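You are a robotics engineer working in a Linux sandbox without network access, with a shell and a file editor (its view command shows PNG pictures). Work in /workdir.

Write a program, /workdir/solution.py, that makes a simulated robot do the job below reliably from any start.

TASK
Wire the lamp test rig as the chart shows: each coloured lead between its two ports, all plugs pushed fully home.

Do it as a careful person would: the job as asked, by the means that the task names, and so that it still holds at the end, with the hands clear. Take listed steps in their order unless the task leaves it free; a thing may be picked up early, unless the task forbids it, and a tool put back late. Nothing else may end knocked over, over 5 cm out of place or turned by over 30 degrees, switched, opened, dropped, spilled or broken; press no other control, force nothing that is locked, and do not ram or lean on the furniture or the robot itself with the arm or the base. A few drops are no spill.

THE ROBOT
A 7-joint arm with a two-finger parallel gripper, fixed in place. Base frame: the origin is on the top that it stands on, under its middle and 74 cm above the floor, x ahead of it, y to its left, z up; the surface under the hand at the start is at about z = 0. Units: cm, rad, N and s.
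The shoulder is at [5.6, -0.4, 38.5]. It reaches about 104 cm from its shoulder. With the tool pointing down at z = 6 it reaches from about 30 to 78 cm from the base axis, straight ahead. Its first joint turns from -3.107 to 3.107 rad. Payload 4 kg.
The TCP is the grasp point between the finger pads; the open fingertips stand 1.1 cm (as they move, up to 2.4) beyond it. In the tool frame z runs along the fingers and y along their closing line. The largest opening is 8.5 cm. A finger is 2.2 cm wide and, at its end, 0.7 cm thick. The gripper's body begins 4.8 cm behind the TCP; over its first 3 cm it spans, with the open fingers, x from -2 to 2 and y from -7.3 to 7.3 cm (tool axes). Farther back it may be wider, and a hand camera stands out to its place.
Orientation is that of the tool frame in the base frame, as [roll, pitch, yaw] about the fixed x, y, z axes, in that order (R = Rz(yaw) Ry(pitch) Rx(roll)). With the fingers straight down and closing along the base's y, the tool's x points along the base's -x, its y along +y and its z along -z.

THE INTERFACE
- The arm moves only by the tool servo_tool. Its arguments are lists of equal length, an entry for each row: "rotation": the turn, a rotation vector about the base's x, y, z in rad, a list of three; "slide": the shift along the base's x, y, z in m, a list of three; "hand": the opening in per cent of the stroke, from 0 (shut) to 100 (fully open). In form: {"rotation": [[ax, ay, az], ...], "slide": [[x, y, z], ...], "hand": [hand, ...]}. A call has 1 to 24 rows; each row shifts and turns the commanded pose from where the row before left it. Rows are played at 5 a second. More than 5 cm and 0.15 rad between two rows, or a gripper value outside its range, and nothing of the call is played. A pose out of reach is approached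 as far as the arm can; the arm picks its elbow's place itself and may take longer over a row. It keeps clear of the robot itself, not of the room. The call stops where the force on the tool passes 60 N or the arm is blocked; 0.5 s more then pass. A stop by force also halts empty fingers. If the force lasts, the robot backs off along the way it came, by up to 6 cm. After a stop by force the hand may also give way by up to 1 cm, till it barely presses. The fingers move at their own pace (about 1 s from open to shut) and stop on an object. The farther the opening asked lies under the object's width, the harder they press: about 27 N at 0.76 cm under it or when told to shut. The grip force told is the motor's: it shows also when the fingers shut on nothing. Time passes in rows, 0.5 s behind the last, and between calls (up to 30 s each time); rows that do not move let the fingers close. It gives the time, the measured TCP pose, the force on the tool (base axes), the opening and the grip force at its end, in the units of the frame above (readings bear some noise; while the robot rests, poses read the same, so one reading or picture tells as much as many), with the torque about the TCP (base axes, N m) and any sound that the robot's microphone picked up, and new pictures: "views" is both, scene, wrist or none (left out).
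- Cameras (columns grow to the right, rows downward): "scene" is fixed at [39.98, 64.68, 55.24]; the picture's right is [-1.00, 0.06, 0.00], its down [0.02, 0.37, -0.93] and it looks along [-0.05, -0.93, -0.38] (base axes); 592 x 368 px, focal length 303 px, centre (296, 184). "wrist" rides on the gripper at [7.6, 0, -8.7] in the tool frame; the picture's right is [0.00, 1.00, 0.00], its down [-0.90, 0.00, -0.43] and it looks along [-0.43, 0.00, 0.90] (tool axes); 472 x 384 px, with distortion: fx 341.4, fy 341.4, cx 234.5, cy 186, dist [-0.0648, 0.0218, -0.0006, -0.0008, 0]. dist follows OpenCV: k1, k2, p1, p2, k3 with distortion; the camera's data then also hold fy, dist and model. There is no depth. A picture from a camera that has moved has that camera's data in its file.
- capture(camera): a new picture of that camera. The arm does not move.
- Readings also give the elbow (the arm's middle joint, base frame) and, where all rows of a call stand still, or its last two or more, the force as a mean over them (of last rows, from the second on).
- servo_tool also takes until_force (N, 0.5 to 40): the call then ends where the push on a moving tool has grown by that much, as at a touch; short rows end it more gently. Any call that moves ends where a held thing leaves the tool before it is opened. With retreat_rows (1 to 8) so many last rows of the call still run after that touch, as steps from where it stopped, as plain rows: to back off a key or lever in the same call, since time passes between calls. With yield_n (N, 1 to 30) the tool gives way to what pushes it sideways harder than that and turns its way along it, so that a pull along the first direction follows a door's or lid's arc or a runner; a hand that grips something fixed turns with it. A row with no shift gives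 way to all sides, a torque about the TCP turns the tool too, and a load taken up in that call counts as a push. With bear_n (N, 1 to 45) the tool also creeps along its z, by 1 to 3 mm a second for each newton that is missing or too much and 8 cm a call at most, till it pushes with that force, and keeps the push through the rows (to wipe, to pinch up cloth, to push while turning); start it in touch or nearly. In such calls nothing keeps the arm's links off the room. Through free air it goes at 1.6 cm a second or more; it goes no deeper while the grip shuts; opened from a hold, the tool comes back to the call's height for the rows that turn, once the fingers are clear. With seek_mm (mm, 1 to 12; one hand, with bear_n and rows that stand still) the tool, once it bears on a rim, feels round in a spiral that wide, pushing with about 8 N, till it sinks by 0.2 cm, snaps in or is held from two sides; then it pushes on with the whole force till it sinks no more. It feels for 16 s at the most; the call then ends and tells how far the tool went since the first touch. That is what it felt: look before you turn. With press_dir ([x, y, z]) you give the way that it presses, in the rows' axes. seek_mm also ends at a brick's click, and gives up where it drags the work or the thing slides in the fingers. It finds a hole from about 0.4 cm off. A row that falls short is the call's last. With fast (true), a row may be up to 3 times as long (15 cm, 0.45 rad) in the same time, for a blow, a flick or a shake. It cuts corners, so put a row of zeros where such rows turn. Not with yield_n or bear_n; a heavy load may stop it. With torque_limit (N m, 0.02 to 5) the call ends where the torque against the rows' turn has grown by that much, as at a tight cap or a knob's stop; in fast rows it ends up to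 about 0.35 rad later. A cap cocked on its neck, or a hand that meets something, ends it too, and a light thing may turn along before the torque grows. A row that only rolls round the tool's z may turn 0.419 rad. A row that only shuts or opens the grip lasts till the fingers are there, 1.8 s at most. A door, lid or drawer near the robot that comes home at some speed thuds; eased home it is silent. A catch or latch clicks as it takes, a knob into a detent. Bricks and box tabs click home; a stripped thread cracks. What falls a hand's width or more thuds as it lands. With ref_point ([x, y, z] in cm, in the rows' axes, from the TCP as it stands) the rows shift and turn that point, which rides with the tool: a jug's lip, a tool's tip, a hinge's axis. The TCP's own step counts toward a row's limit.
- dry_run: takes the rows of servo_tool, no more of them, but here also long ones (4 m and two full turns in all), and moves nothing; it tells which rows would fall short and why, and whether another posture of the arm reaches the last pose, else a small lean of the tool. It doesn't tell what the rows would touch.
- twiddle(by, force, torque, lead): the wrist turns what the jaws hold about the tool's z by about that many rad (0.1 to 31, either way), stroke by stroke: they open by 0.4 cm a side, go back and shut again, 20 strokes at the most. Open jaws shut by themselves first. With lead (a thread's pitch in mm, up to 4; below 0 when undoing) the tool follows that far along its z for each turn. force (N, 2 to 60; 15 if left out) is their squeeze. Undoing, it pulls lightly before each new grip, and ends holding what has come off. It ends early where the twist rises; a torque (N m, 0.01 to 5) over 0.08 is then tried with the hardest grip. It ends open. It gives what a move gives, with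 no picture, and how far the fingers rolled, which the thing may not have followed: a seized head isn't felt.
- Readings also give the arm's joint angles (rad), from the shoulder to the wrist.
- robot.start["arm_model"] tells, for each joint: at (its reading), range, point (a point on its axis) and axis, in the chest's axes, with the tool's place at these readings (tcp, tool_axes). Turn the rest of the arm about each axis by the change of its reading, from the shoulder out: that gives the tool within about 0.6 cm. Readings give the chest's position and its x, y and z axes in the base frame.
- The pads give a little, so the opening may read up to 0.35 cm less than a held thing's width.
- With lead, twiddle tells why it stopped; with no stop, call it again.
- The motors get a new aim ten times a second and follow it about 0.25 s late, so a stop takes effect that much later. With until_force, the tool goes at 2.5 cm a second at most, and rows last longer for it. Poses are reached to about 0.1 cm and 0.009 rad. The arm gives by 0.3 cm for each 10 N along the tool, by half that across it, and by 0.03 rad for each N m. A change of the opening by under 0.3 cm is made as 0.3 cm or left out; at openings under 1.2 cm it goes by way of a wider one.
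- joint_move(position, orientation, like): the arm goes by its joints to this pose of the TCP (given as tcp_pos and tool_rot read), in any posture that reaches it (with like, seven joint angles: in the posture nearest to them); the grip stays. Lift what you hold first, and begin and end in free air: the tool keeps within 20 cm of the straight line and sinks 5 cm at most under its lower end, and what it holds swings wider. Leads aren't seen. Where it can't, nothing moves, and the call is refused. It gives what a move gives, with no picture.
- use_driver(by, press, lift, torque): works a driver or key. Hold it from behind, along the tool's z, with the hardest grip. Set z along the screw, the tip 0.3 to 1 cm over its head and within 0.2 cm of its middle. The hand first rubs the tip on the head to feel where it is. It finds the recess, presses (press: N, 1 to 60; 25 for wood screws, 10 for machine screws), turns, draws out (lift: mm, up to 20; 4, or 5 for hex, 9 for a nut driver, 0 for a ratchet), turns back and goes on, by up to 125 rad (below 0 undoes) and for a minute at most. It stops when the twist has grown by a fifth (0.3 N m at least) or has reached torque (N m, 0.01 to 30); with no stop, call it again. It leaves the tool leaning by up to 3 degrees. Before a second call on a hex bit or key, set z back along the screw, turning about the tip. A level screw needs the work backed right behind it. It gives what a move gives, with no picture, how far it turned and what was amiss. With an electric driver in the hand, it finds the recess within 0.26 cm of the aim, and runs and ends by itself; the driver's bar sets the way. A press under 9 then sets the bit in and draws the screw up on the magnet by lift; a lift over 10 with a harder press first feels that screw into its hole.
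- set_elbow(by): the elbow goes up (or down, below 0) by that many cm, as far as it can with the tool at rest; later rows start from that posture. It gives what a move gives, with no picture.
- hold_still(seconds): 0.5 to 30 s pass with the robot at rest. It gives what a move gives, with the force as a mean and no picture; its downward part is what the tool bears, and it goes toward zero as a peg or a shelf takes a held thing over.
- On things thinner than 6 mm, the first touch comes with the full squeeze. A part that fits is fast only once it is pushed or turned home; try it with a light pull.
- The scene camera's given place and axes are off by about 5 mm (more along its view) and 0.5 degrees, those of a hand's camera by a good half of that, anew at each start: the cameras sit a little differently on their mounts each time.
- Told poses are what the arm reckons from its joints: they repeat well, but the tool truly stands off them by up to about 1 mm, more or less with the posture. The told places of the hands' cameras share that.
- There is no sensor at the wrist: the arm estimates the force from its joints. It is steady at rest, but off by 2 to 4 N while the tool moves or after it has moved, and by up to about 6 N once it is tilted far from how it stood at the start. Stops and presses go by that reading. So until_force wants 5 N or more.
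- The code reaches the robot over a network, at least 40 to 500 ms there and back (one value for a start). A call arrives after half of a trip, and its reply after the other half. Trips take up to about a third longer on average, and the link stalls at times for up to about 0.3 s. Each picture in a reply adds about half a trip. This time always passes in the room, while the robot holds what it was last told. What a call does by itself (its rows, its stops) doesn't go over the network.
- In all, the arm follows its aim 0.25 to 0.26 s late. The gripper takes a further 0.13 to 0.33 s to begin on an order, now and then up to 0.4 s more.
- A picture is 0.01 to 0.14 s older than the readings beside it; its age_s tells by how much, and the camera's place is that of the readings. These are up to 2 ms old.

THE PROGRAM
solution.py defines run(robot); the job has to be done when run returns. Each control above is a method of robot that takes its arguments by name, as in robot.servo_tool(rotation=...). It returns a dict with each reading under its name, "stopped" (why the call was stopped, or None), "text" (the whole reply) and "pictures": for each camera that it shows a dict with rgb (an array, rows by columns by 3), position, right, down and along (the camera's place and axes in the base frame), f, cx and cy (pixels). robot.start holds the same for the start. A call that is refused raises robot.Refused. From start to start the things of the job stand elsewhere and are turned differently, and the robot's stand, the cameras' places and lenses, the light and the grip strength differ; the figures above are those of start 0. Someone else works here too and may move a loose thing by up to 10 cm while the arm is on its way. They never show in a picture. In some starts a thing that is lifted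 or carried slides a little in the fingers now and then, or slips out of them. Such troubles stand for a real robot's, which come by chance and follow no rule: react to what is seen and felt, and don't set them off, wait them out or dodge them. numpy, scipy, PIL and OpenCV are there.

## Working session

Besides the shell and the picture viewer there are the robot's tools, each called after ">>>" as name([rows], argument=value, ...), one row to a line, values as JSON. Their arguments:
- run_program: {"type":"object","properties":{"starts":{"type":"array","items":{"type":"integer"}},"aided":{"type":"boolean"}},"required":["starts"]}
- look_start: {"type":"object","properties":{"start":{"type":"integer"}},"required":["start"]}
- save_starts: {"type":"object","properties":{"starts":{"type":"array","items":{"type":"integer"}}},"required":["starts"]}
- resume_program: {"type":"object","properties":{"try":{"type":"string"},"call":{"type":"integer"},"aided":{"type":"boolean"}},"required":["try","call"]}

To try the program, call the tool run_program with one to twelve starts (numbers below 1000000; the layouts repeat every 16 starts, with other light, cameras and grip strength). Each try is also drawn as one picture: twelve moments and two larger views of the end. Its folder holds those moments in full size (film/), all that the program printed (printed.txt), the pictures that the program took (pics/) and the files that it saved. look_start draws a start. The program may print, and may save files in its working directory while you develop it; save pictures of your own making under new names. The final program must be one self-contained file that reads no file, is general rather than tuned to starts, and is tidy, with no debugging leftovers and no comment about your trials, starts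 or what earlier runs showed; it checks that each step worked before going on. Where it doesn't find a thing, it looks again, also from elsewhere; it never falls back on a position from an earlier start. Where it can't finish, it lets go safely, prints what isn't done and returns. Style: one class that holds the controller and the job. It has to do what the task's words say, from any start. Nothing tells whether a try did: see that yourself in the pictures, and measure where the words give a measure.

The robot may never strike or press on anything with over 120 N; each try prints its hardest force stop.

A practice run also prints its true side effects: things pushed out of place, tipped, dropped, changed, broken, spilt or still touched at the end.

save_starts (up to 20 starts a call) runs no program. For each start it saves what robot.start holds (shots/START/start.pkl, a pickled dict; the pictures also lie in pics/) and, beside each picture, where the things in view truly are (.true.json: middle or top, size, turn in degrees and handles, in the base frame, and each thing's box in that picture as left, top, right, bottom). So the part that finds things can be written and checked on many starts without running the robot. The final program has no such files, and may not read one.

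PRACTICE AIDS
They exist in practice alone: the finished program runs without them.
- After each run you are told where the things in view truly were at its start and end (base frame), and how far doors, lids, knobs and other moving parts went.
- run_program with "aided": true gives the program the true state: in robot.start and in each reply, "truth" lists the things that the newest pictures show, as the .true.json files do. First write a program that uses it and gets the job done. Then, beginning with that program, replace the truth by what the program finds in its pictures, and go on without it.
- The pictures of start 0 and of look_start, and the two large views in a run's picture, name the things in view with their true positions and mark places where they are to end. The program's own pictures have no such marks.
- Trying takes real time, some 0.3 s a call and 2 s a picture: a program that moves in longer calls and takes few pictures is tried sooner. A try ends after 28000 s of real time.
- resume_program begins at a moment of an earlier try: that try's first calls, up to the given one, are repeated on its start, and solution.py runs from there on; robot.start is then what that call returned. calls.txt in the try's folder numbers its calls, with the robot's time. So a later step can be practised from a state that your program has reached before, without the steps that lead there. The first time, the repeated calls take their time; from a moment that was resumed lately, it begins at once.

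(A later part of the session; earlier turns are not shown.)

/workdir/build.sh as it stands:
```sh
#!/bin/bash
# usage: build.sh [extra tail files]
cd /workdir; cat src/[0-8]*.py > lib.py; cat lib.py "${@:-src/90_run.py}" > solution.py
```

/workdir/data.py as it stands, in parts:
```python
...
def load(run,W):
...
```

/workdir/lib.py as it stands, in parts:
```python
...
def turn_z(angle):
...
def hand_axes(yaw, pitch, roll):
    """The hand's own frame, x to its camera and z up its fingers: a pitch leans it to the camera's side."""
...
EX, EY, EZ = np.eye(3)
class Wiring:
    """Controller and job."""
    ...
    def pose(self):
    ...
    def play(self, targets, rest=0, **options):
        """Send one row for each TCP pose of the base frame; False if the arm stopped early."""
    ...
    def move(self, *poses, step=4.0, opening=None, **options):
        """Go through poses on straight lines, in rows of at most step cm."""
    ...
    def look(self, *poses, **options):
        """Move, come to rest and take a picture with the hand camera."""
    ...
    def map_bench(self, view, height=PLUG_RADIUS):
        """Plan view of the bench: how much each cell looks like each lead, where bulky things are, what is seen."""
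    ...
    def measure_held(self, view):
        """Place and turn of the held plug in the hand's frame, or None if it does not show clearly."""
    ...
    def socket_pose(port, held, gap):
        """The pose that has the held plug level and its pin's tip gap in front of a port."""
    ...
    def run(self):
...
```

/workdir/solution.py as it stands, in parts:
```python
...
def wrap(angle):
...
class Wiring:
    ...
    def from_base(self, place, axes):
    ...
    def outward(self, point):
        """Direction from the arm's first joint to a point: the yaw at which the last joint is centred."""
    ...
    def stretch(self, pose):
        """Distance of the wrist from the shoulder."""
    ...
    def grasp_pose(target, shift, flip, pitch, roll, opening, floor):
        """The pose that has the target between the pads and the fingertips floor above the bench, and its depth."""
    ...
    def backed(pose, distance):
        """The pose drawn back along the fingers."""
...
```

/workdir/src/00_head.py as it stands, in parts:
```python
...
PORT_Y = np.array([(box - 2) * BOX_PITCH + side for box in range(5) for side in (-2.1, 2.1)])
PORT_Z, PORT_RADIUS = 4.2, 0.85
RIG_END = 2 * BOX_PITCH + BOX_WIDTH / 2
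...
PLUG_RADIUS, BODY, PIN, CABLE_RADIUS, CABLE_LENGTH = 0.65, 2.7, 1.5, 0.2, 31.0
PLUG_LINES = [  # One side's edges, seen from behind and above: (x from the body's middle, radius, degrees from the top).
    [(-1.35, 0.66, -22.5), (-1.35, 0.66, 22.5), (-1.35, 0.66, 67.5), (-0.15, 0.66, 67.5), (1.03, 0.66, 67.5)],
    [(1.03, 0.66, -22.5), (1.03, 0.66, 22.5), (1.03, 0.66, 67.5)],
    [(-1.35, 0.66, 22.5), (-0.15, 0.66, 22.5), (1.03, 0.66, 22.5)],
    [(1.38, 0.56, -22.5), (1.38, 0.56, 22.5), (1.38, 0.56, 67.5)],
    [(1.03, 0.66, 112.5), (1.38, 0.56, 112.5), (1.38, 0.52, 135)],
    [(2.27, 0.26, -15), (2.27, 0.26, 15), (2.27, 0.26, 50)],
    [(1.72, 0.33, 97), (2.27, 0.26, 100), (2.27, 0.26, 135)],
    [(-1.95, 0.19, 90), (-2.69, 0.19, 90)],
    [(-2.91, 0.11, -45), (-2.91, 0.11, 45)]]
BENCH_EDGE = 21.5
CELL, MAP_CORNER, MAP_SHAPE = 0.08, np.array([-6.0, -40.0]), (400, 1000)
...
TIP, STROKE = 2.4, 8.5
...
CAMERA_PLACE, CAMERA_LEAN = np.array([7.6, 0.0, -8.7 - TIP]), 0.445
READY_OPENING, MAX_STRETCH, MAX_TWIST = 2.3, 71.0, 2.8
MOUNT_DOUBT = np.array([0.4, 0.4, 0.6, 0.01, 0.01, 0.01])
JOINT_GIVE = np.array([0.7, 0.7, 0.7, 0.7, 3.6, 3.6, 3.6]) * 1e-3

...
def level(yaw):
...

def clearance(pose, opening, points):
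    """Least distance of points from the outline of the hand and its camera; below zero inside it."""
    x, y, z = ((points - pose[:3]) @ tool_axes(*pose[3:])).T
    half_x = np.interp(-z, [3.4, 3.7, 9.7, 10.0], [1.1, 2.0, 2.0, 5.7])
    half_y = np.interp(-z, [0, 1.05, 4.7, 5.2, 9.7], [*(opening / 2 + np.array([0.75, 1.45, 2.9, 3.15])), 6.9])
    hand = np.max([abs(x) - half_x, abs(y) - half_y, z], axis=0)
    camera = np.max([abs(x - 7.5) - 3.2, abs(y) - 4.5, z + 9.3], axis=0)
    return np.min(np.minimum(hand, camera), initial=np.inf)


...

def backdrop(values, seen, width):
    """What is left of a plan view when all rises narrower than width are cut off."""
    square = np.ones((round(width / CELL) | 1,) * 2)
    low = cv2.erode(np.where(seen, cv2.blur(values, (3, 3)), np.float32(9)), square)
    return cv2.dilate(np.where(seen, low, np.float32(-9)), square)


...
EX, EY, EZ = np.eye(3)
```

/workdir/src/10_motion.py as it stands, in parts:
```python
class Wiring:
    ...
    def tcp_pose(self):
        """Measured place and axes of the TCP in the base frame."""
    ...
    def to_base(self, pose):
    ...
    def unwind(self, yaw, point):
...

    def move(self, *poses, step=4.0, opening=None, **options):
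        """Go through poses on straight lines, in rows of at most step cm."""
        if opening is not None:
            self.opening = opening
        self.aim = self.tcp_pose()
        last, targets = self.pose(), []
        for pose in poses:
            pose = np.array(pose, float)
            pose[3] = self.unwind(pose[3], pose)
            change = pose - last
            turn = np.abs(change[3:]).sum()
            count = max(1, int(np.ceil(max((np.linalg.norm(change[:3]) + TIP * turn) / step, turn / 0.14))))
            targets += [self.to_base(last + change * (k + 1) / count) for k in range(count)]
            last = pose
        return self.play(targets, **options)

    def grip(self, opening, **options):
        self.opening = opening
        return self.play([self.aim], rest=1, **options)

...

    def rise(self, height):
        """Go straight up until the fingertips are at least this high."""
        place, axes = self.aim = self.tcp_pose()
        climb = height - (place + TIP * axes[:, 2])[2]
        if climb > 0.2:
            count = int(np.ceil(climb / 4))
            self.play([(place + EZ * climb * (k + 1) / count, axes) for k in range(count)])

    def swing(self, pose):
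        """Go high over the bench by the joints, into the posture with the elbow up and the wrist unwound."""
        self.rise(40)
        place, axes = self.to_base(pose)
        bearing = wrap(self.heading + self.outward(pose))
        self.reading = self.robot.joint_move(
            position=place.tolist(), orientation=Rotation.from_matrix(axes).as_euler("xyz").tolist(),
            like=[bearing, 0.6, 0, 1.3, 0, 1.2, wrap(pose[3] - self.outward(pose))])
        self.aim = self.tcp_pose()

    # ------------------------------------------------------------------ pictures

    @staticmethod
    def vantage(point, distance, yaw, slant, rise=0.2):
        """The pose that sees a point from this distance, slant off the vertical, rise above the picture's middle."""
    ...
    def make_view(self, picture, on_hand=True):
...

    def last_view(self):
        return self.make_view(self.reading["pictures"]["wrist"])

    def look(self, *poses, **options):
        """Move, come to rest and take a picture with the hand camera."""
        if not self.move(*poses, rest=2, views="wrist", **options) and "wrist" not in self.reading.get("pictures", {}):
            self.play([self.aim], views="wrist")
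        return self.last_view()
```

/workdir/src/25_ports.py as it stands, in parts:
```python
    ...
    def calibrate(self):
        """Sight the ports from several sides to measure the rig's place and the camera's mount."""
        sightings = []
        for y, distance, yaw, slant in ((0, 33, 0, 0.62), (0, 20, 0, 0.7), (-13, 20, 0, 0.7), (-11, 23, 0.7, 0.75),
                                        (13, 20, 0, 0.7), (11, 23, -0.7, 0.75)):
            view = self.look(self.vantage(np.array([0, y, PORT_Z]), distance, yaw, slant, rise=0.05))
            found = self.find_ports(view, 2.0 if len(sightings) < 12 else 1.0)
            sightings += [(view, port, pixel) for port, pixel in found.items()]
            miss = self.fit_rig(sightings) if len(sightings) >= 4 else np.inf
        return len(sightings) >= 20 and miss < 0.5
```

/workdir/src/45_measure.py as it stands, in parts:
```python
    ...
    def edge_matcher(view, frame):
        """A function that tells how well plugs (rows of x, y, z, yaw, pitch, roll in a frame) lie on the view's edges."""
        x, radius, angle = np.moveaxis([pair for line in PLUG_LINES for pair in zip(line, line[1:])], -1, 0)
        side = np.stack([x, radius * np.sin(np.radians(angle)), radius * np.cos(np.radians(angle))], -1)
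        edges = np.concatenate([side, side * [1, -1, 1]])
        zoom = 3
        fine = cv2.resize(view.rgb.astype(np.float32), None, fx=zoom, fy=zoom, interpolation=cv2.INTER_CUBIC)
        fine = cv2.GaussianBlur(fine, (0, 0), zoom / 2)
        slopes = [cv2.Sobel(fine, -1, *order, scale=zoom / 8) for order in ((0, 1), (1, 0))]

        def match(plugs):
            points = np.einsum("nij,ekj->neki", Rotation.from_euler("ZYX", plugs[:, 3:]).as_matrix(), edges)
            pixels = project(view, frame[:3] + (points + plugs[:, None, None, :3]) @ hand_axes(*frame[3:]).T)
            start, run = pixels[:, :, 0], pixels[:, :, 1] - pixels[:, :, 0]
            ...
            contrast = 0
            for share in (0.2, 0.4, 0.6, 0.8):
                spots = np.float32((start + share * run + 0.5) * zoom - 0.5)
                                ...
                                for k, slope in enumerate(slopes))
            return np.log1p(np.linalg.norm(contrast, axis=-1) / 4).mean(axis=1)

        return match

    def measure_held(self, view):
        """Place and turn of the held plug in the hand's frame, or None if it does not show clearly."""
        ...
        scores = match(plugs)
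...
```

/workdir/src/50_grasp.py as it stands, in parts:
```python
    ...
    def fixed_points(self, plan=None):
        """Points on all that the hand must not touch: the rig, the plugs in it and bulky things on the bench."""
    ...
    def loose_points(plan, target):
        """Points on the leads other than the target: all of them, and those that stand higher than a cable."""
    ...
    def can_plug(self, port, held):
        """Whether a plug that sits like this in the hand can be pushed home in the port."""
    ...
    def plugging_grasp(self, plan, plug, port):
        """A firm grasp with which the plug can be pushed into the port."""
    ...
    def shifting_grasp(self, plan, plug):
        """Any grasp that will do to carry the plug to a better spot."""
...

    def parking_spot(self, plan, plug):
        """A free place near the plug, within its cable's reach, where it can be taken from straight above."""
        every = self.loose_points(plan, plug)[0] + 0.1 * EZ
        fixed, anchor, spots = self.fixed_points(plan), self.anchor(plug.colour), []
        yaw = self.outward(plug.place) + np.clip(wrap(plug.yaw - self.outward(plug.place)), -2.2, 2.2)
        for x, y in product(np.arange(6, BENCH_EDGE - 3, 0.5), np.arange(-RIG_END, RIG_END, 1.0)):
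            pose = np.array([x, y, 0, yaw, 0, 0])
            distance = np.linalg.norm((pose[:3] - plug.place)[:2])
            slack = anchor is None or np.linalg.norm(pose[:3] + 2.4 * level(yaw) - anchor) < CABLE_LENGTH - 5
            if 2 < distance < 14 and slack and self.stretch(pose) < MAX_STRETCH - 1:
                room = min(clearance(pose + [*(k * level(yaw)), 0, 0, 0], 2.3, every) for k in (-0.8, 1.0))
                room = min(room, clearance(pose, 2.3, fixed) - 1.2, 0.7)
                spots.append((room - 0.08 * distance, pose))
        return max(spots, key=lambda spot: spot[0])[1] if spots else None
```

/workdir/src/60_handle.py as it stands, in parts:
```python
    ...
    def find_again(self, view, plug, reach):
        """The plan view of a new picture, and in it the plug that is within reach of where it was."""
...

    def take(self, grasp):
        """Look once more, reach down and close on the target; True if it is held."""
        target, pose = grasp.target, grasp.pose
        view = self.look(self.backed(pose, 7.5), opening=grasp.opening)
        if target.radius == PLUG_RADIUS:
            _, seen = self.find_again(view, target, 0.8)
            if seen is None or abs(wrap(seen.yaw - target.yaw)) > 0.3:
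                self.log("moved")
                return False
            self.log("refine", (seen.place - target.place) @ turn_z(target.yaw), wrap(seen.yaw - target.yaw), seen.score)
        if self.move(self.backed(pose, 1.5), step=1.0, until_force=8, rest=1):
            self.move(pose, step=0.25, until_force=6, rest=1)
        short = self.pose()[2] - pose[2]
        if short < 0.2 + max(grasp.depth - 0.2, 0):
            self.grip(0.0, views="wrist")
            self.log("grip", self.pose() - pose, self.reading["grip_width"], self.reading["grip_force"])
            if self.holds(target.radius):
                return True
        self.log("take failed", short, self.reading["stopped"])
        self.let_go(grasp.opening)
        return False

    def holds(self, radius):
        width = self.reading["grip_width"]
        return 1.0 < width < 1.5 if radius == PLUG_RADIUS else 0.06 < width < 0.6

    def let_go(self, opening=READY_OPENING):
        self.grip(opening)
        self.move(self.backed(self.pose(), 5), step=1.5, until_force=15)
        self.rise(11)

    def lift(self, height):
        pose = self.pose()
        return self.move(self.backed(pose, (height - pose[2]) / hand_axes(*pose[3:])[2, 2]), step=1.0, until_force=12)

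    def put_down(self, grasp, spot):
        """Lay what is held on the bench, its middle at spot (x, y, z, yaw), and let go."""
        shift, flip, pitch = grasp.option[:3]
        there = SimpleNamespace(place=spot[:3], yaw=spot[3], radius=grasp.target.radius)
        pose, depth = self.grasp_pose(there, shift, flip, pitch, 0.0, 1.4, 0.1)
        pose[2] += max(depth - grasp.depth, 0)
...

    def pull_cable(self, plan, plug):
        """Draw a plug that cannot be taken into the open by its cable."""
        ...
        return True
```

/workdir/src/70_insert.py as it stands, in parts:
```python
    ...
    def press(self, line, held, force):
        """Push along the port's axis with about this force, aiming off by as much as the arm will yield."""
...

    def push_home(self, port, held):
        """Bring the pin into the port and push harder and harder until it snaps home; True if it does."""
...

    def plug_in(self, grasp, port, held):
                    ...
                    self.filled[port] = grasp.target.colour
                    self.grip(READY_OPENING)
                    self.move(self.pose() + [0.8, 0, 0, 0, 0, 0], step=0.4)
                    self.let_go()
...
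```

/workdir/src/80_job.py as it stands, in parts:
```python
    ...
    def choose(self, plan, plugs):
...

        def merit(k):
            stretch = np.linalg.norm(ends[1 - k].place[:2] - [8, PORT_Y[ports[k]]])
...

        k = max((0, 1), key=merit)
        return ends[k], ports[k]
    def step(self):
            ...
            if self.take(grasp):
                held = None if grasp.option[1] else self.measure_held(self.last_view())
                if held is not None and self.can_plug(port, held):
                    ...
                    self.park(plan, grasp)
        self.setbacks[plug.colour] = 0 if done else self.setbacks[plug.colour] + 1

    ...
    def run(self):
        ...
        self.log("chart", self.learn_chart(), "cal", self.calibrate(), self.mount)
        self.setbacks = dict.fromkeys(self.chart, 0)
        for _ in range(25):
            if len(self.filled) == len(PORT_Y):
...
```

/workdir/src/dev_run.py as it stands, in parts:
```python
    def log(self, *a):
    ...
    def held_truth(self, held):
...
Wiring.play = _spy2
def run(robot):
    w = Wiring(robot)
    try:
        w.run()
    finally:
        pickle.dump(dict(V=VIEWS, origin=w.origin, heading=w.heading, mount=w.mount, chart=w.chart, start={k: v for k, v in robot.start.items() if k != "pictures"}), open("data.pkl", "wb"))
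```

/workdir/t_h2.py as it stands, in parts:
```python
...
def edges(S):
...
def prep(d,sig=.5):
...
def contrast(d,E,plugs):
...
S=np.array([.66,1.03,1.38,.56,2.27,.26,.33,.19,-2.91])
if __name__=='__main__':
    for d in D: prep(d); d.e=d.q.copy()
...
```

```bash
cd /workdir && cat > t_h3.py <<'E'
from t_h2 import *
S=np.array([0.667,1.055,1.38,0.56,2.28,0.26,0.33,0.19,-2.93]); E=edges(S)
G=np.array(list(product(np.arange(-1.6,0.9,0.05),(-0.15,-0.05,0.05,0.15),(0,),[0],np.arange(-0.6,0.35,0.04),[0])))
def lowest(d,P):
    H=d.gp[2]+P[:,:3]@hand_axes(*d.gp[3:])[2]; t=-P[:,4]-d.gp[4]
    return H-.65*np.cos(t)-1.3*abs(np.sin(t))
def est(d,fun,wp,wt=0):
    def f(P):
        s=fun(contrast(d,E,P)); t=-P[:,4]-d.gp[4]
        return s-wp*np.log1p((lowest(d,P)/.05)**2)-wt*np.log1p((t/.04)**2)-.01*(P[:,3]/.02)**2
    g=G.copy(); g[:,2]=-lowest(d,g); s=f(g); r=np.random.default_rng(0)
    P=g[np.argsort(-s)[:8]].repeat(60,0); P+=r.normal(size=P.shape)*[.06,.03,.1,.01,.02,.12]
    for _ in range(9):
        b=P[np.argsort(-f(P))[:40]]; m=b.mean(0); P=r.multivariate_normal(m,1.8*np.cov(b.T),240)
    return m,f(m[None])[0]-np.median(s)
tip=lambda q:q[:3]+Rotation.from_euler('ZYX',q[3:]).apply([-2.85,0,0])
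if __name__=='__main__':
  for d in D: prep(d)
  for name,fun,wp,wt in [('log',lambda c:np.log1p(c).mean(1),0,0),('log',lambda c:np.log1p(c).mean(1),.02,0),('log',lambda c:np.log1p(c).mean(1),.04,.01),
                 ('t3',lambda c:.5*np.log1p((c/3)**2).mean(1),0,0),('t3',lambda c:.5*np.log1p((c/3)**2).mean(1),.02,0),('t3',lambda c:.5*np.log1p((c/3)**2).mean(1),.04,.01)]:
    R=[est(d,fun,wp,wt) for d in D]; ez=np.array([tip(m)[2]-tip(d.q)[2] for (m,_),d in zip(R,D)]); et=np.degrees([m[4]-d.q[4] for (m,_),d in zip(R,D)])
    print(name,wp,wt,'z mean %.3f sd %.3f'%(np.median(ez),1.48*np.median(abs(ez-np.median(ez)))),'tilt %.2f sd %.2f'%(np.median(et),1.48*np.median(abs(et-np.median(et)))),'minq %.2f'%min(q for _,q in R),
      [(d.run[-2:],d.i,round(z,2),round(t)) for d,z,t in zip(D,ez.tolist(),et.tolist()) if abs(z)>.14 or abs(t)>3])
E
time python t_h3.py
```

```text
log 0 0 z mean 0.018 sd 0.054 tilt 0.02 sd 0.64 minq 0.64 [('t0', 26, 0.14, 0), ('t1', 28, 0.15, 0), ('t1', 35, 0.17, 0), ('t1', 40, 0.15, 0), ('t1', 49, 0.15, 0), ('t1', 67, 0.18, 0), ('15', 92, 0.18, -1), ('15', 112, -1.07, -32), ('15', 121, -1.25, -38), ('t7', 14, 0.15, 0)]
log 0.02 0 z mean 0.011 sd 0.031 tilt 0.14 sd 0.42 minq 0.65 [('15', 112, -0.94, -32), ('15', 121, -1.22, -42), ('t4', 13, -0.17, 1)]
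log 0.04 0.01 z mean 0.013 sd 0.030 tilt 0.18 sd 0.41 minq 0.76 [('15', 121, -1.2, -40), ('t4', 13, -0.18, 1), ('t4', 14, -0.17, 2)]
t3 0 0 z mean 0.019 sd 0.054 tilt 0.03 sd 0.58 minq 0.26 [('t0', 26, 0.14, 0), ('t1', 28, 0.15, 0), ('t1', 35, 0.16, 0), ('t1', 40, 0.15, 0), ('t1', 67, 0.17, 0), ('15', 30, 0.19, -1), ('15', 92, -1.95, -51), ('15', 105, -0.71, -50), ('15', 112, -0.92, -30), ('15', 116, -0.79, -24), ('15', 121, -1.17, -37), ('t4', 18, 0.14, 0), ('t4', 53, -0.88, -29), ('t7', 14, 0.15, 0)]
t3 0.02 0 z mean 0.010 sd 0.034 tilt 0.13 sd 0.47 minq 0.31 [('15', 92, -1.43, -50), ('15', 105, -1.29, -52), ('15', 112, -1.03, -35), ('15', 116, -0.71, -24), ('15', 121, -1.06, -38), ('t4', 13, -0.17, 1), ('t4', 53, -0.97, -31)]
t3 0.04 0.01 z mean 0.012 sd 0.029 tilt 0.20 sd 0.47 minq 0.33 [('15', 92, -1.3, -44), ('15', 121, -1.12, -36), ('t4', 13, -0.18, 1), ('t4', 14, -0.16, 2)]
real	1m58.847s
user	1m52.556s
sys	0m13.003s
```

```bash
cd /workdir && grep -n -E "t ?=? ?(22[89]|23[0-2])" runs/017_start0/calls.txt | cut -c1-160 | head; sed -n 88,100p runs/017_start0/calls.txt | cut -c1-150
```

```text
88 225.2 s servo_tool
89 228.4 s servo_tool
90 231.0 s servo_tool
91 233.5 s servo_tool
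92 236.1 s servo_tool
93 237.4 s servo_tool
94 238.8 s servo_tool
95 240.1 s servo_tool
96 241.5 s servo_tool
97 242.8 s servo_tool
98 244.4 s servo_tool
99 245.7 s servo_tool
100 247.3 s servo_tool
```

```bash
cd /workdir && python - <<'E'
s=open('src/dev_run.py').read()
a=s.index('def run(robot)')
open('src/dev_base.py','w').write(s[:a])
open('src/dev_seek.py','w').write('''def run(robot):
    d = pickle.load(open("/workdir/runs/017_start0/data.pkl", "rb"))
    robot.start = {**d["start"], **robot.start}
    w = Wiring(robot); w.origin, w.heading, w.mount = d["origin"], d["heading"], d["mount"]; w.opening = 0.0
    held = np.array([-0.24, 0.08, 0.44, 0, -0.04, 0]); port = 9
    true = w.socket_pose(port, held, 0)
    inward = (-turn_z(w.heading) @ EX).tolist()
    for dy, dz in ((0, .25), (0, -.25), (.25, 0), (0, .4), (-.2, -.3), (0, 0)):
        off = np.array([0, dy, dz, 0, 0, 0])
        w.move(w.socket_pose(port, held, 0.6) + off, step=0.5, rest=2)
        w.move(w.socket_pose(port, held, -0.3) + off, step=0.15, until_force=6, rest=2)
        print("off", dy, dz, "touch", w.pose() - true, w.reading["force"])
        t = w.reading["t"]
        w.play([w.aim], rest=2, bear_n=9, seek_mm=5, press_dir=inward)
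        print("   seek", w.pose() - true, w.reading["force"], round(w.reading["t"] - t, 1), w.reading["stopped"], [l for l in w.reading["text"].splitlines() if "seek" in l or "felt" in l or "heard" in l][:2])
        v = w.look(w.pose() + [1.8, 0, 0, 0, 0, 0], step=0.3, until_force=25)
        print("   out", w.pose() - true, w.measure_held(v))
''')
E
./build.sh src/dev_base.py src/dev_seek.py
```

```text
(no output)
```

>>> resume_program(try="017_start0", call=90, aided=true)

```text
start 0: the program ran to its end; ended at 297 s after 24 calls; force stops 0; side effects: blue test plug b is still touched; picture: runs/019_start0/film.png
truly, at the start (base frame, cm): red test lead middle [59.0, -14.2, 0.3]; red banana plug middle [59.0, -32.4, 0.7], turned 12.0 degrees; red banana plug middle [59.0, 3.9, 0.7], turned 6.0 degrees; yellow test lead middle [51.0, -17.0, 0.3]; yellow banana plug middle [50.5, 1.1, 0.7], turned -32.0 degrees; green test lead middle [66.1, -13.1, 0.3]; green banana plug middle [66.5, -31.2, 0.7], turned -21.0 degrees; green banana plug middle [65.8, 5.0, 0.7], turned -51.0 degrees; blue test lead middle [55.5, -16.8, 0.3]; blue banana plug middle [55.6, -34.9, 0.7], turned -168.0 degrees; blue banana plug middle [55.4, 1.3, 0.7], turned -170.0 degrees; black test lead middle [64.1, -19.9, 0.3]; black banana plug middle [63.9, -38.0, 0.7], turned -23.0 degrees; black banana plug middle [64.2, -1.7, 0.7], turned -52.0 degrees; wiring chart middle [24.9, -17.9, 15.4], turned 95.0 degrees; address label middle [40.5, -52.5, 7.5], turned 90.0 degrees
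truly, at the end (base frame, cm): red test lead middle [59.0, -14.2, 0.3]; red banana plug middle [59.0, 4.0, 0.7], turned -22.0 degrees; yellow test lead middle [58.9, -16.2, 2.5]; yellow banana plug middle [49.5, -22.7, 4.2], turned -114.0 degrees; yellow banana plug middle [49.5, -9.3, 4.2], turned 89.0 degrees; green test lead middle [66.1, -13.1, 0.3]; green banana plug middle [65.8, 5.0, 0.7], turned -45.0 degrees; blue test lead middle [59.7, -7.7, 1.5]; blue banana plug middle [51.9, 3.7, 4.2], turned -169.0 degrees; black test lead middle [64.1, -19.8, 0.3]; black banana plug middle [64.2, -1.7, 0.7], turned -19.0 degrees; wiring chart middle [24.9, -17.9, 15.4], turned 95.0 degrees
off 0 0.25 touch [ 0.02  0.    0.16 -0.   -0.   -0.  ] [0.0, 1.4, -0.6]
   seek [-0.73 -0.01  0.14  0.   -0.05 -0.01] [1.0, -0.2, -0.4] 4.6 stopped in row 3: it sank and bears again, or is held from two sides; the commanded pose is now the measured one []
   out [ 1.02 -0.04  0.12  0.   -0.05 -0.01] [-0.12  0.1   0.59 -0.01 -0.06  0.02]
off 0 -0.25 touch [-0.02  0.03 -0.11  0.   -0.   -0.  ] [0.3, 0.4, 1.5]
   seek [-0.87 -0.03  0.11 -0.   -0.04  0.01] [0.3, 0.8, -0.2] 3.4 stopped in row 3: it sank and bears again, or is held from two sides; the commanded pose is now the measured one []
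   out [ 0.96  0.01  0.11 -0.   -0.04  0.01] [-0.21  0.1   0.52  0.   -0.05 -0.  ]
off 0.25 0 touch [ 0.08  0.25 -0.04  0.   -0.01 -0.  ] [-0.2, 1.3, -1.4]
   seek [-0.76  0.02  0.12  0.01 -0.04 -0.01] [1.2, 0.8, -1.0] 3.3 stopped in row 3: it sank and bears again, or is held from two sides; the commanded pose is now the measured one []
   out [ 1.09  0.02  0.12  0.01 -0.04 -0.01] [-0.1   0.11  0.59 -0.01 -0.06  0.02]
off 0 0.4 touch [ 0.08  0.07  0.45 -0.   -0.01  0.01] [4.5, 1.2, -0.8]
   seek [-0.85  0.01  0.06  0.01 -0.01 -0.  ] [-0.2, 0.6, 0.2] 4.2 stopped in row 3: it sank and bears again, or is held from two sides; the commanded pose is now the measured one []
   out [ 0.98  0.01  0.05  0.01 -0.01 -0.  ] [-0.13  0.09  0.58 -0.   -0.06  0.01]
off -0.2 -0.3 touch [ 0.07 -0.15 -0.26 -0.   -0.01  0.01] [5.6, 1.4, -1.4]
   seek [-0.9  -0.02 -0.03 -0.    0.01  0.  ] [0.9, 1.7, 0.1] 4.7 stopped in row 3: it sank and bears again, or is held from two sides; the commanded pose is now the measured one []
   out [ 0.89  0.03 -0.01 -0.    0.01  0.  ] [-0.19  0.09  0.54  0.   -0.04  0.01]
off 0 0 touch [-0.21  0.01 -0.01  0.   -0.    0.  ] [1.3, 0.6, -0.7]
   seek [-0.84  0.01  0.09  0.   -0.03  0.  ] [0.2, 0.3, -0.5] 2.9 stopped in row 3: it sank and bears again, or is held from two sides; the commanded pose is now the measured one []
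   out [ 0.95  0.02  0.05  0.   -0.03  0.  ] [-0.14  0.09  0.56  0.   -0.06 -0.  ]
```

```bash
cd /workdir && ls runs/018_start1 | head; grep -A6 "^.535 #62. ==" runs/018_start1/log.txt | cut -c1-200; cat > t_x.py <<'E'
from solution import *; from data import *
w,V=load('018_start1',Wiring)
t=SimpleNamespace(place=np.array([18.46,19.84,.65]),yaw=-1.54,radius=.65)
for o in [(0,0,.4,0,2.3,.08),(0,0,.2,.14,2.3,.08)]:
    p,_=w.grasp_pose(t,*o); print(p,w.stretch(p),w.stretch(w.backed(p,7.5)),wrap(p[3]-w.outward(p)))
for i in (62,63,65,66,67): print(i,w.from_base(*V[i].tcp),w.stretch(w.from_base(*V[i].tcp)))
E
./build.sh src/dev_run.py; python t_x.py; grep -E " 5[34][0-9]\.[0-9] s" runs/018_start1/calls.txt
```

```text
calls.txt
data.pkl
film
film.png
log.txt
pics
printed.txt
solution.py
[535 #62] == green 8 [18.46 19.84  0.65] -1.54 0.88
[535 #62] grasp [ 0.    0.    0.4  -0.    2.3   0.08] 0.15
[537 #63] refine [-0.   -0.02  0.  ] 0.02 0.89
[546 #63] take failed 6.10 None
[556 #65] == green 8 [18.5  19.84  0.65] -1.54 0.88
[556 #65] grasp [0.   0.   0.2  0.14 2.3  0.08] 0.10
[561 #66] refine [-0.24 -0.02  0.  ] -0.02 0.83
[18.46 19.9   0.51 -1.54  0.4   0.  ] 71.00467955900527 69.09274562931652 -2.2845757782557445
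[18.47 19.86  0.56 -1.54  0.2   0.14] 70.8966215329041 68.96707722979114 -2.284072472600861
62 [15.05 16.83 11.92  0.75 -0.24 -0.  ] 66.09681055212576
63 [16.   16.81 10.57  0.03 -0.05  0.01] 73.47411737963253
65 [15.   16.73 12.02  0.74 -0.25 -0.  ] 65.90583706703352
66 [17.56 18.28  7.88 -1.55  0.2   0.15] 68.88350142373834
67 [18.46 19.89  0.66 -1.54  0.21  0.14] 70.87114540403306
242 531.7 s servo_tool
243 534.7 s servo_tool
244 537.2 s servo_tool
245 538.6 s servo_tool
246 539.9 s servo_tool
247 542.9 s servo_tool
248 546.5 s servo_tool
249 547.5 s servo_tool
```

```bash
cd /workdir && python - <<'E'
p='src/00_head.py'; s=open(p).read()
a=s.index('PLUG_LINES'); b=s.index('BENCH_EDGE =')
s=s[:a]+'''PLUG_LINES = [  # One side's edges, seen from behind and above: (x from the body's middle, radius, degrees from the top).
    [(-1.35, 0.667, -22.5), (-1.35, 0.667, 22.5), (-1.35, 0.667, 67.5), (-0.15, 0.667, 67.5), (1.05, 0.667, 67.5)],
    [(1.05, 0.667, -22.5), (1.05, 0.667, 22.5), (1.05, 0.667, 67.5)],
    [(-1.35, 0.667, 22.5), (-0.15, 0.667, 22.5), (1.05, 0.667, 22.5)],
    [(1.38, 0.56, -22.5), (1.38, 0.56, 22.5), (1.38, 0.56, 67.5)],
    [(1.05, 0.667, 112.5), (1.38, 0.56, 112.5), (1.38, 0.52, 135)],
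    [(2.28, 0.26, -15), (2.28, 0.26, 15), (2.28, 0.26, 50)],
    [(1.72, 0.33, 97), (2.28, 0.26, 100), (2.28, 0.26, 135)],
    [(-1.95, 0.19, 90), (-2.71, 0.19, 90)],
    [(-2.93, 0.11, -45), (-2.93, 0.11, 45)]]
'''+s[b:]
s=s.replace('READY_OPENING, MAX_STRETCH, MAX_TWIST = 2.3, 71.0, 2.8\n','READY_OPENING, MAX_STRETCH, MAX_TWIST = 2.3, 71.0, 2.8\nCARRY_HEIGHT, CLEAR_HEIGHT = 7.3, 21.0\n')
s=s.replace('''def clearance(''','''def blend(first, second, share):
    """A pose between two others; its lean changes evenly in the room, which keeps the wrist within their reach."""
    pose = first + share * (second - first)
    leans = [turn_z(end[3] - pose[3])[:2, :2] @ end[:3:-1] for end in (first, second)]
    pose[:3:-1] = leans[0] + share * (leans[1] - leans[0])
    return pose


def clearance(''')
s=s.replace('''def backdrop(''','''def bump(values):
    return np.exp(-np.square(values))


def backdrop(''')
open(p,'w').write(s)

p='src/10_motion.py'; s=open(p).read()
a=s.index('    def move('); b=s.index('    def grip(')
s=s[:a]+'''    def move(self, pose, step=4.0, **options):
        """Go to a pose on a straight line, in rows of at most step cm; True if the hand gets there."""
        self.aim, start, pose = self.tcp_pose(), self.pose(), np.array(pose, float)
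        pose[3] = self.unwind(pose[3], pose)
        turn = 1.2 * abs(pose[3] - start[3]) + np.linalg.norm(blend(start, pose, 1e-3)[4:] - start[4:]) * 1e3
        count = int(max((np.linalg.norm((pose - start)[:3]) + TIP * turn) / step, turn / 0.14)) + 1
        self.play([self.to_base(blend(start, pose, (k + 1) / count)) for k in range(count)], **options)
        miss = abs(self.pose() - pose)
        return not self.reading["stopped"] and miss[:3].max() < 0.6 and miss[3:].max() < 0.08

    def creep(self, pose, force=9, step=1.5, **options):
        """Move among the cables, stopping at a pull or touch; one stop may be a cable that then slides off."""
        return any(self.move(pose, step, until_force=force, **options) for _ in range(2))

'''+s[b:]
a=s.index('    def rise('); b=s.index('    def swing(')
s=s[:a]+'''    def rise(self, height):
        """Go straight up; where a cable holds the hand, give it slack, turn and work the fingers to shed it."""
        for turn, opening in ((0, self.opening), (0.4, 4.0), (-0.8, 0.6), (0.8, 4.0), (-0.4, 0.6)):
            pose = self.pose()
            if pose[2] > height - 1:
                break
            if turn:
                self.log("snagged")
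                pose += [0, 0, min(10 - pose[2], 0) / 2, turn, 0, 0]
                self.creep(pose)
                self.grip(opening)
            self.creep([*pose[:2], height, *pose[3:]])

    def visit(self, pose, **options):
        """Go to a pose by a way that passes over all cables."""
        self.rise(CLEAR_HEIGHT)
        if pose[2] >= CLEAR_HEIGHT:
            return self.move(pose, **options)
        self.move([*pose[:2], CLEAR_HEIGHT, *pose[3:]])
        return self.creep(pose, **options)

'''+s[b:]
s=s.replace('''        self.rise(40)
''','''        self.move(self.pose() + [0, 0, max(40 - self.pose()[2], 0), 0, 0, 0])
''')
a=s.index('    def last_view(')
s=s[:a]+'''    def picture(self):
        """The hand camera's view from where the hand is."""
        return self.make_view(self.robot.capture(camera="wrist")["pictures"]["wrist"])

    def look(self, pose):
        self.visit(pose, rest=2)
        return self.picture()
'''
open(p,'w').write(s)

p='src/25_ports.py'; s=open(p).read()
s=s.replace("view = self.look(self.vantage(np.array([0, y, PORT_Z]), distance, yaw, slant, rise=0.05))\n","self.move(self.vantage(np.array([0, y, PORT_Z]), distance, yaw, slant, rise=0.05), rest=2)\n            view = self.picture()\n")
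open(p,'w').write(s)

p='src/45_measure.py'; s=open(p).read()
s=s.replace("for share in (0.2, 0.4, 0.6, 0.8):","for share in np.linspace(0.12, 0.88, 6):").replace("axis=-1) / 4)","axis=-1) / 6)")
a=s.index('    def measure_held')
s=s[:a]+'''    def measure_held(self, expected, belief):
        """Place and turn of the held plug in the hand's frame, or None; belief favours likely ones a little."""
        match = self.edge_matcher(self.picture(), self.pose())
        spread = np.array([1.0, 0.25, 0.9, 0.06, 0.36, 0.5])
        plugs = expected + np.array(list(product(np.arange(-0.9, 0.91, 0.05), np.arange(-0.16, 0.17, 0.08),
                                                 (-0.4, 0, 0.4), [0], np.arange(-0.32, 0.33, 0.04), [0])))
        scores, dice = match(plugs), np.random.default_rng(0)
        plugs = plugs[np.argsort(-scores - belief(plugs))[:8]].repeat(100, axis=0)
        plugs += dice.normal(size=plugs.shape) * [0.06, 0.03, 0.1, 0.01, 0.02, 0.12]
        for _ in range(10):
            best = plugs[np.argsort((plugs[:, 3] / 0.2) ** 2 - match(plugs) - belief(plugs))[:50]]
            held = best.mean(axis=0)
            plugs = np.clip(dice.multivariate_normal(held, 1.8 * np.cov(best.T), 300), expected - spread, expected + spread)
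        self.log("   held", held, "margin", match(held[None])[0] - np.median(scores), self.held_truth(held))
        return held if match(held[None])[0] > np.median(scores) + 0.55 else None

    def measure_taken(self, plug):
        """The same for a plug that has just been gripped: most likely it lies flat on the bench, where it was seen."""
        pose = self.pose()
        axes = hand_axes(*pose[3:])
        expected = np.array([*((plug.place - pose[:3]) @ axes * [1, 0, 1]), 0, -pose[4], 0])

        def belief(plugs):
            tilt = plugs[:, 4] + pose[4]
            underside = pose[2] + plugs[:, :3] @ axes[2] - PLUG_RADIUS * np.cos(tilt) - 1.3 * abs(np.sin(tilt))
            return (0.08 * bump(underside / 0.1) + 0.02 * bump(tilt / 0.05) - 0.8 * tilt ** 2
                    - 0.15 * (plugs[:, 0] - expected[0]) ** 2)

        return self.measure_held(expected, belief)

    def measure_carried(self, held):
        """The same for a plug that has been measured before: most likely it has not slid since."""
        def belief(plugs):
            change = np.linalg.norm((plugs - held) * [1, 0, 1, 0, 2, 0], axis=1)
            return 0.1 * bump(change / 0.1) - 0.1 * change ** 2

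        return self.measure_held(held * [1, 0, 1, 0, 1, 1], belief) if self.holds(PLUG_RADIUS) else None
'''
open(p,'w').write(s)

p='src/50_grasp.py'; s=open(p).read()
a=s.index('    def parking_spot')
s=s[:a]+'''    def parking_spot(self, plan, plug):
        """A free place near the plug, within its cable's reach, where it can be taken from straight above."""
        every = self.loose_points(plan, plug)[0] + 0.1 * EZ
        fixed, anchor = self.fixed_points(plan), self.anchor(plug.colour)
        yaw = self.outward(plug.place) + np.clip(wrap(plug.yaw - self.outward(plug.place)), -2.2, 2.2)

        def merit(pose):
            distance = np.linalg.norm((pose[:3] - plug.place)[:2])
            span = 0 if anchor is None else np.linalg.norm(pose[:3] + 2.4 * level(yaw) - anchor)
            room = min(clearance(pose + [*(k * level(yaw)), 0, 0, 0], READY_OPENING, every) for k in (-0.8, 1.0))
            room = min(room, 2 * (clearance(pose, READY_OPENING, fixed) - 1.2), 0.7)
            return room - 0.08 * distance - max(2.5 - distance, 0) - max(span - CABLE_LENGTH + 5, 0)

        spots = (np.array([x, y, 0, yaw, 0, 0])
                 for x, y in product(np.arange(6, BENCH_EDGE - 3, 0.5), np.arange(-RIG_END - 1, RIG_END + 2, 1.0)))
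        return max((pose for pose in spots if self.stretch(pose) < MAX_STRETCH - 1), key=merit)
'''
open(p,'w').write(s)

p='src/60_handle.py'; s=open(p).read()
a=s.index('    def take('); b=s.index('    def pull_cable')
s=s[:a]+'''    def take(self, grasp):
        """Look once more, reach down and close on the target; True if it is held."""
        target, pose = grasp.target, grasp.pose
        self.opening = grasp.opening
        if not self.creep(self.backed(pose, 7.5), rest=2):
            self.log("not above")
            return False
        if target.radius == PLUG_RADIUS:
            _, seen = self.find_again(self.picture(), target, 0.8)
            if seen is None or abs(wrap(seen.yaw - target.yaw)) > 0.3:
                self.log("moved")
                return False
            self.log("refine", (seen.place - target.place) @ turn_z(target.yaw), wrap(seen.yaw - target.yaw), seen.score)
        if self.creep(self.backed(pose, 1.5), force=7, step=1.0, rest=1):
            self.move(pose, step=0.25, until_force=6, rest=1)
        short = self.pose()[2] - pose[2]
        if short < 0.2 + max(grasp.depth - 0.2, 0):
            self.grip(0.0)
            self.log("grip", self.pose() - pose, self.reading["grip_width"], self.reading["grip_force"])
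            if self.holds(target.radius):
                return True
        self.log("take failed", short, self.reading["stopped"])
        self.let_go(grasp.opening)
        return False

    def holds(self, radius):
        width = self.reading["grip_width"]
        return 1.0 < width < 1.5 if radius == PLUG_RADIUS else 0.06 < width < 0.6

    def let_go(self, opening=READY_OPENING):
        self.grip(opening)
        self.lift(max(self.pose()[2] + 4, CARRY_HEIGHT))

    def lift(self, height):
        pose = self.pose()
        return self.creep(self.backed(pose, (height - pose[2]) / hand_axes(*pose[3:])[2, 2]), step=1.0)

    def put_down(self, grasp, spot):
        """Lay what is held on the bench, its middle at spot (x, y, z, yaw), and let go."""
        shift, flip, pitch = grasp.option[:3]
        there = SimpleNamespace(place=spot[:3], yaw=spot[3], radius=grasp.target.radius)
        pose, depth = self.grasp_pose(there, shift, flip, pitch, 0.0, 1.4, 0.1)
        pose[2] += max(depth - grasp.depth, 0)
        if not self.creep([*pose[:2], max(self.pose()[2], pose[2] + 2), *pose[3:]], step=1.0):
            here = self.pose()
            pose = np.array([*here[:2], pose[2] + 0.3, *here[3:]])
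        if clearance(pose, READY_OPENING, self.fixed_points()) > 0.2:
            self.creep(pose + [0, 0, 1.2, 0, 0, 0], force=7, step=1.0) and self.move(pose, step=0.3, until_force=6)
        self.let_go()

    def park(self, plan, grasp):
        """Carry the held plug to a better spot."""
        spot = self.parking_spot(plan, grasp.target)
        self.log("park", spot)
        self.lift(CARRY_HEIGHT if self.pose()[0] > 5 or self.pose()[2] > 3 else 2.0)
        self.put_down(grasp, spot)

'''+s[b:]
open(p,'w').write(s)

p='src/70_insert.py'; s=open(p).read()
a=s.index('    def push_home')
s=s[:a]+'''    def feel_for_hole(self, port, held):
        """Let the pin find the hole by touch; gives the plug's place in the hand, corrected by where the hole was."""
        self.aim = self.tcp_pose()
        self.play([self.aim], rest=2, bear_n=9, seek_mm=5, press_dir=(-turn_z(self.heading) @ EX).tolist())
        self.aim, pose = self.tcp_pose(), self.pose()
        plug = Rotation.from_euler("ZYX", held[3:]).as_matrix()
        pin = pose[:3] + hand_axes(*pose[3:]) @ (held[:3] - (BODY / 2 + PIN - 0.4) * plug[:, 0])
        self.log("seek", pin - [0, PORT_Y[port], PORT_Z], self.reading["stopped"])
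        return held + [*(plug @ [0, PORT_Y[port] - pin[1], PORT_Z - pin[2]]), 0, 0, 0]

    def push_home(self, port, held, by_touch):
        """Bring the pin into the port and push harder and harder until it snaps home; True if it does."""
        line = self.socket_pose(port, held, 0.0)
        self.creep(self.socket_pose(port, held, 0.6), step=0.5, rest=2)
        self.move(self.socket_pose(port, held, -0.3), step=0.15, until_force=6, rest=2)
        self.log("touch", self.pose() - line, self.reading["force"], self.reading["stopped"])
        if by_touch:
            held = self.feel_for_hole(port, held)
            line = self.socket_pose(port, held, 0.0)
        self.heard = ""
        self.trace = []  # log
        for force in (6, 8, 11, 14, 17, 20, 22, 24, 26, 28, 30):
            felt = self.press(line, held, force)
            depth = line[0] - self.pose()[0]
            self.trace.append(f"{force}:{felt:.0f}/{depth:.2f}")  # log
            if "snap" in self.heard or felt > 24 or depth > PIN + 0.3 or (force >= 11 and depth < 0.4):
                break
        home = "snap" in self.heard
        if home:
            self.press(line, held, 18)
        self.log(" ".join(self.trace), self.pose() - line, self.reading["force"])
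        self.press(line, held, 0)
        self.log("HOME" if home else "MISS", self.pose() - line, self.reading["force"])
        return home

    def plug_in(self, port, held):
        """Carry the held plug to its port, push it home and let go; False if it is not home."""
        front = self.socket_pose(port, held, 2.0)
        if not (self.lift(CARRY_HEIGHT) and self.creep([*front[:2], CARRY_HEIGHT, *front[3:]], step=1.0)):
            return False
        self.creep(front, step=0.8, rest=2)
        for attempt in range(3):
            held = self.measure_carried(held)
            if held is None or not self.can_plug(port, held):
                return False
            if self.push_home(port, held, by_touch=attempt > 0):
                self.grip(READY_OPENING)
                self.move(self.pose() + [0.8, 0, 0, 0, 0, 0], step=0.4)
                self.let_go()
                return True
            self.move(self.socket_pose(port, held, 2.0), step=0.3, until_force=30, rest=2)
        return False
'''
open(p,'w').write(s)

p='src/80_job.py'; s=open(p).read()
s=s.replace('''        self.rise(11)
        plan = self.map_bench(self.look(self.vantage(np.array([10.0, 0, 0]), 48, 0, 0.08), opening=READY_OPENING))''','''        plan = self.map_bench(self.look(self.vantage(np.array([10.0, 0, 0]), 48, 0, 0.08)))''')
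a=s.index('        def merit(k)'); b=s.index('        k = max((0, 1)')
s=s[:a]+'''        ease = [2 if self.plugging_grasp(plan, end, port) else 1 if self.shifting_grasp(plan, end) else 0
                for end, port in zip(ends, ports)]

        def merit(k):
            """The end that is easier to take; the other is to be dragged along only if that does it good."""
            span = np.linalg.norm(ends[1 - k].place[:2] - [8, PORT_Y[ports[k]]])
            return 15 * ease[k] + (span if ease[1 - k] < 2 or PORT_Y[ports[1]] - PORT_Y[ports[0]] < 10 else -span)

'''+s[b:]
a=s.index('                held = None if grasp.option[1]'); b=s.index('        self.setbacks[plug.colour] = 0')
s=s[:a]+'''                shift, flip = grasp.option[:2]
                held = None if flip or abs(shift) > 1 else self.measure_taken(plug)
                done = held is not None and self.can_plug(port, held) and self.plug_in(port, held)
                if done:
                    self.filled[port] = plug.colour
                elif self.holds(PLUG_RADIUS):
                    self.park(plan, grasp)
                else:
                    self.log("dropped", self.reading["grip_width"])
                    self.let_go()
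'''+s[b:]
s=s.replace("range(25)","range(40)").replace("        self.setbacks = dict","        self.grip(READY_OPENING)\n        self.setbacks = dict")
open(p,'w').write(s)
E
python - <<'E'
p='/workdir/src/10_motion.py'; s=open(p).read()
s=s.replace('''        return self.make_view(self.robot.capture(camera="wrist")["pictures"]["wrist"])''','''        self.reading = self.robot.capture(camera="wrist")
        return self.make_view(self.reading["pictures"]["wrist"])''')
open(p,'w').write(s)
E
cat > src/dev_cap.py <<'E'
def run(robot):
    r = robot.capture(camera="wrist"); print(list(r.keys())); print(r["text"][:600])
    r2 = robot.capture(camera="wrist"); print(np.std(r["pictures"]["wrist"]["rgb"].astype(float) - r2["pictures"]["wrist"]["rgb"]))
E
./build.sh src/dev_base.py src/dev_cap.py
```

```text
(no output)
```

>>> resume_program(try="017_start0", call=90)

```text
start 0: the program ran to its end; ended at 232 s after 2 calls; force stops 0; side effects: blue test plug b is still touched; picture: runs/020_start0/film.png
truly, at the start (base frame, cm): red test lead middle [59.0, -14.2, 0.3]; red banana plug middle [59.0, -32.4, 0.7], turned 12.0 degrees; red banana plug middle [59.0, 3.9, 0.7], turned 6.0 degrees; yellow test lead middle [51.0, -17.0, 0.3]; yellow banana plug middle [50.5, 1.1, 0.7], turned -32.0 degrees; green test lead middle [66.1, -13.1, 0.3]; green banana plug middle [66.5, -31.2, 0.7], turned -21.0 degrees; green banana plug middle [65.8, 5.0, 0.7], turned -51.0 degrees; blue test lead middle [55.5, -16.8, 0.3]; blue banana plug middle [55.6, -34.9, 0.7], turned -168.0 degrees; blue banana plug middle [55.4, 1.3, 0.7], turned -170.0 degrees; black test lead middle [64.1, -19.9, 0.3]; black banana plug middle [63.9, -38.0, 0.7],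 turned -23.0 degrees; black banana plug middle [64.2, -1.7, 0.7], turned -52.0 degrees; wiring chart middle [24.9, -17.9, 15.4], turned 95.0 degrees; address label middle [40.5, -52.5, 7.5], turned 90.0 degrees
truly, at the end (base frame, cm): red test lead middle [59.0, -14.2, 0.3]; red banana plug middle [59.0, 4.0, 0.7], turned -22.0 degrees; yellow test lead middle [58.9, -16.2, 2.5]; yellow banana plug middle [49.5, -22.7, 4.2], turned -114.0 degrees; yellow banana plug middle [49.5, -9.3, 4.2], turned 89.0 degrees; green test lead middle [66.1, -13.1, 0.3]; green banana plug middle [65.8, 5.0, 0.7], turned -45.0 degrees; blue test lead middle [59.9, -7.7, 1.4]; blue banana plug middle [52.7, 3.9, 4.1], turned -72.0 degrees; black test lead middle [64.1, -19.8, 0.3]; black banana plug middle [64.2, -1.7, 0.7], turned -19.0 degrees; wiring chart middle [24.9, -17.9, 15.4], turned 95.0 degrees
['stopped', 'text', 'taken', 'pictures']
taken
1.1457443616075853
```

```bash
cd /workdir && python - <<'E'
p='/workdir/src/10_motion.py'; s=open(p).read()
s=s.replace('''        self.reading = self.robot.capture(camera="wrist")
''','''        self.play([self.aim], views="wrist")
''')
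open(p,'w').write(s)
E
./build.sh src/dev_run.py; python - <<'E'
from solution import *
a=np.array([0,0,0,.75,-.24,0]);b=np.array([1,1,1,-1.54,.4,.1])
print(blend(a,b,0),blend(a,b,1),blend(a,b,.5))
r=np.random.default_rng(0);m=0
for _ in range(300):
    a,b=r.uniform(-1,1,(2,6))*[1,1,1,r.uniform(0,2.8),.6,.45]
    turn = 1.2 * abs(b[3] - a[3]) + np.linalg.norm(blend(a, b, 1e-3)[4:] - a[4:]) * 1e3; n=int(turn/.14)+1
    R=[hand_axes(*blend(a,b,k/n)[3:]) for k in range(n+1)]
    m=max(m,max(Rotation.from_matrix(x@y.T).magnitude() for x,y in zip(R,R[1:])))
print(m)
E
```

```text
[ 0.    0.    0.    0.75 -0.24  0.  ] [ 1.    1.    1.   -1.54  0.4   0.1 ] [ 0.5   0.5   0.5  -0.4  -0.01  0.31]
0.13602460481182946
```

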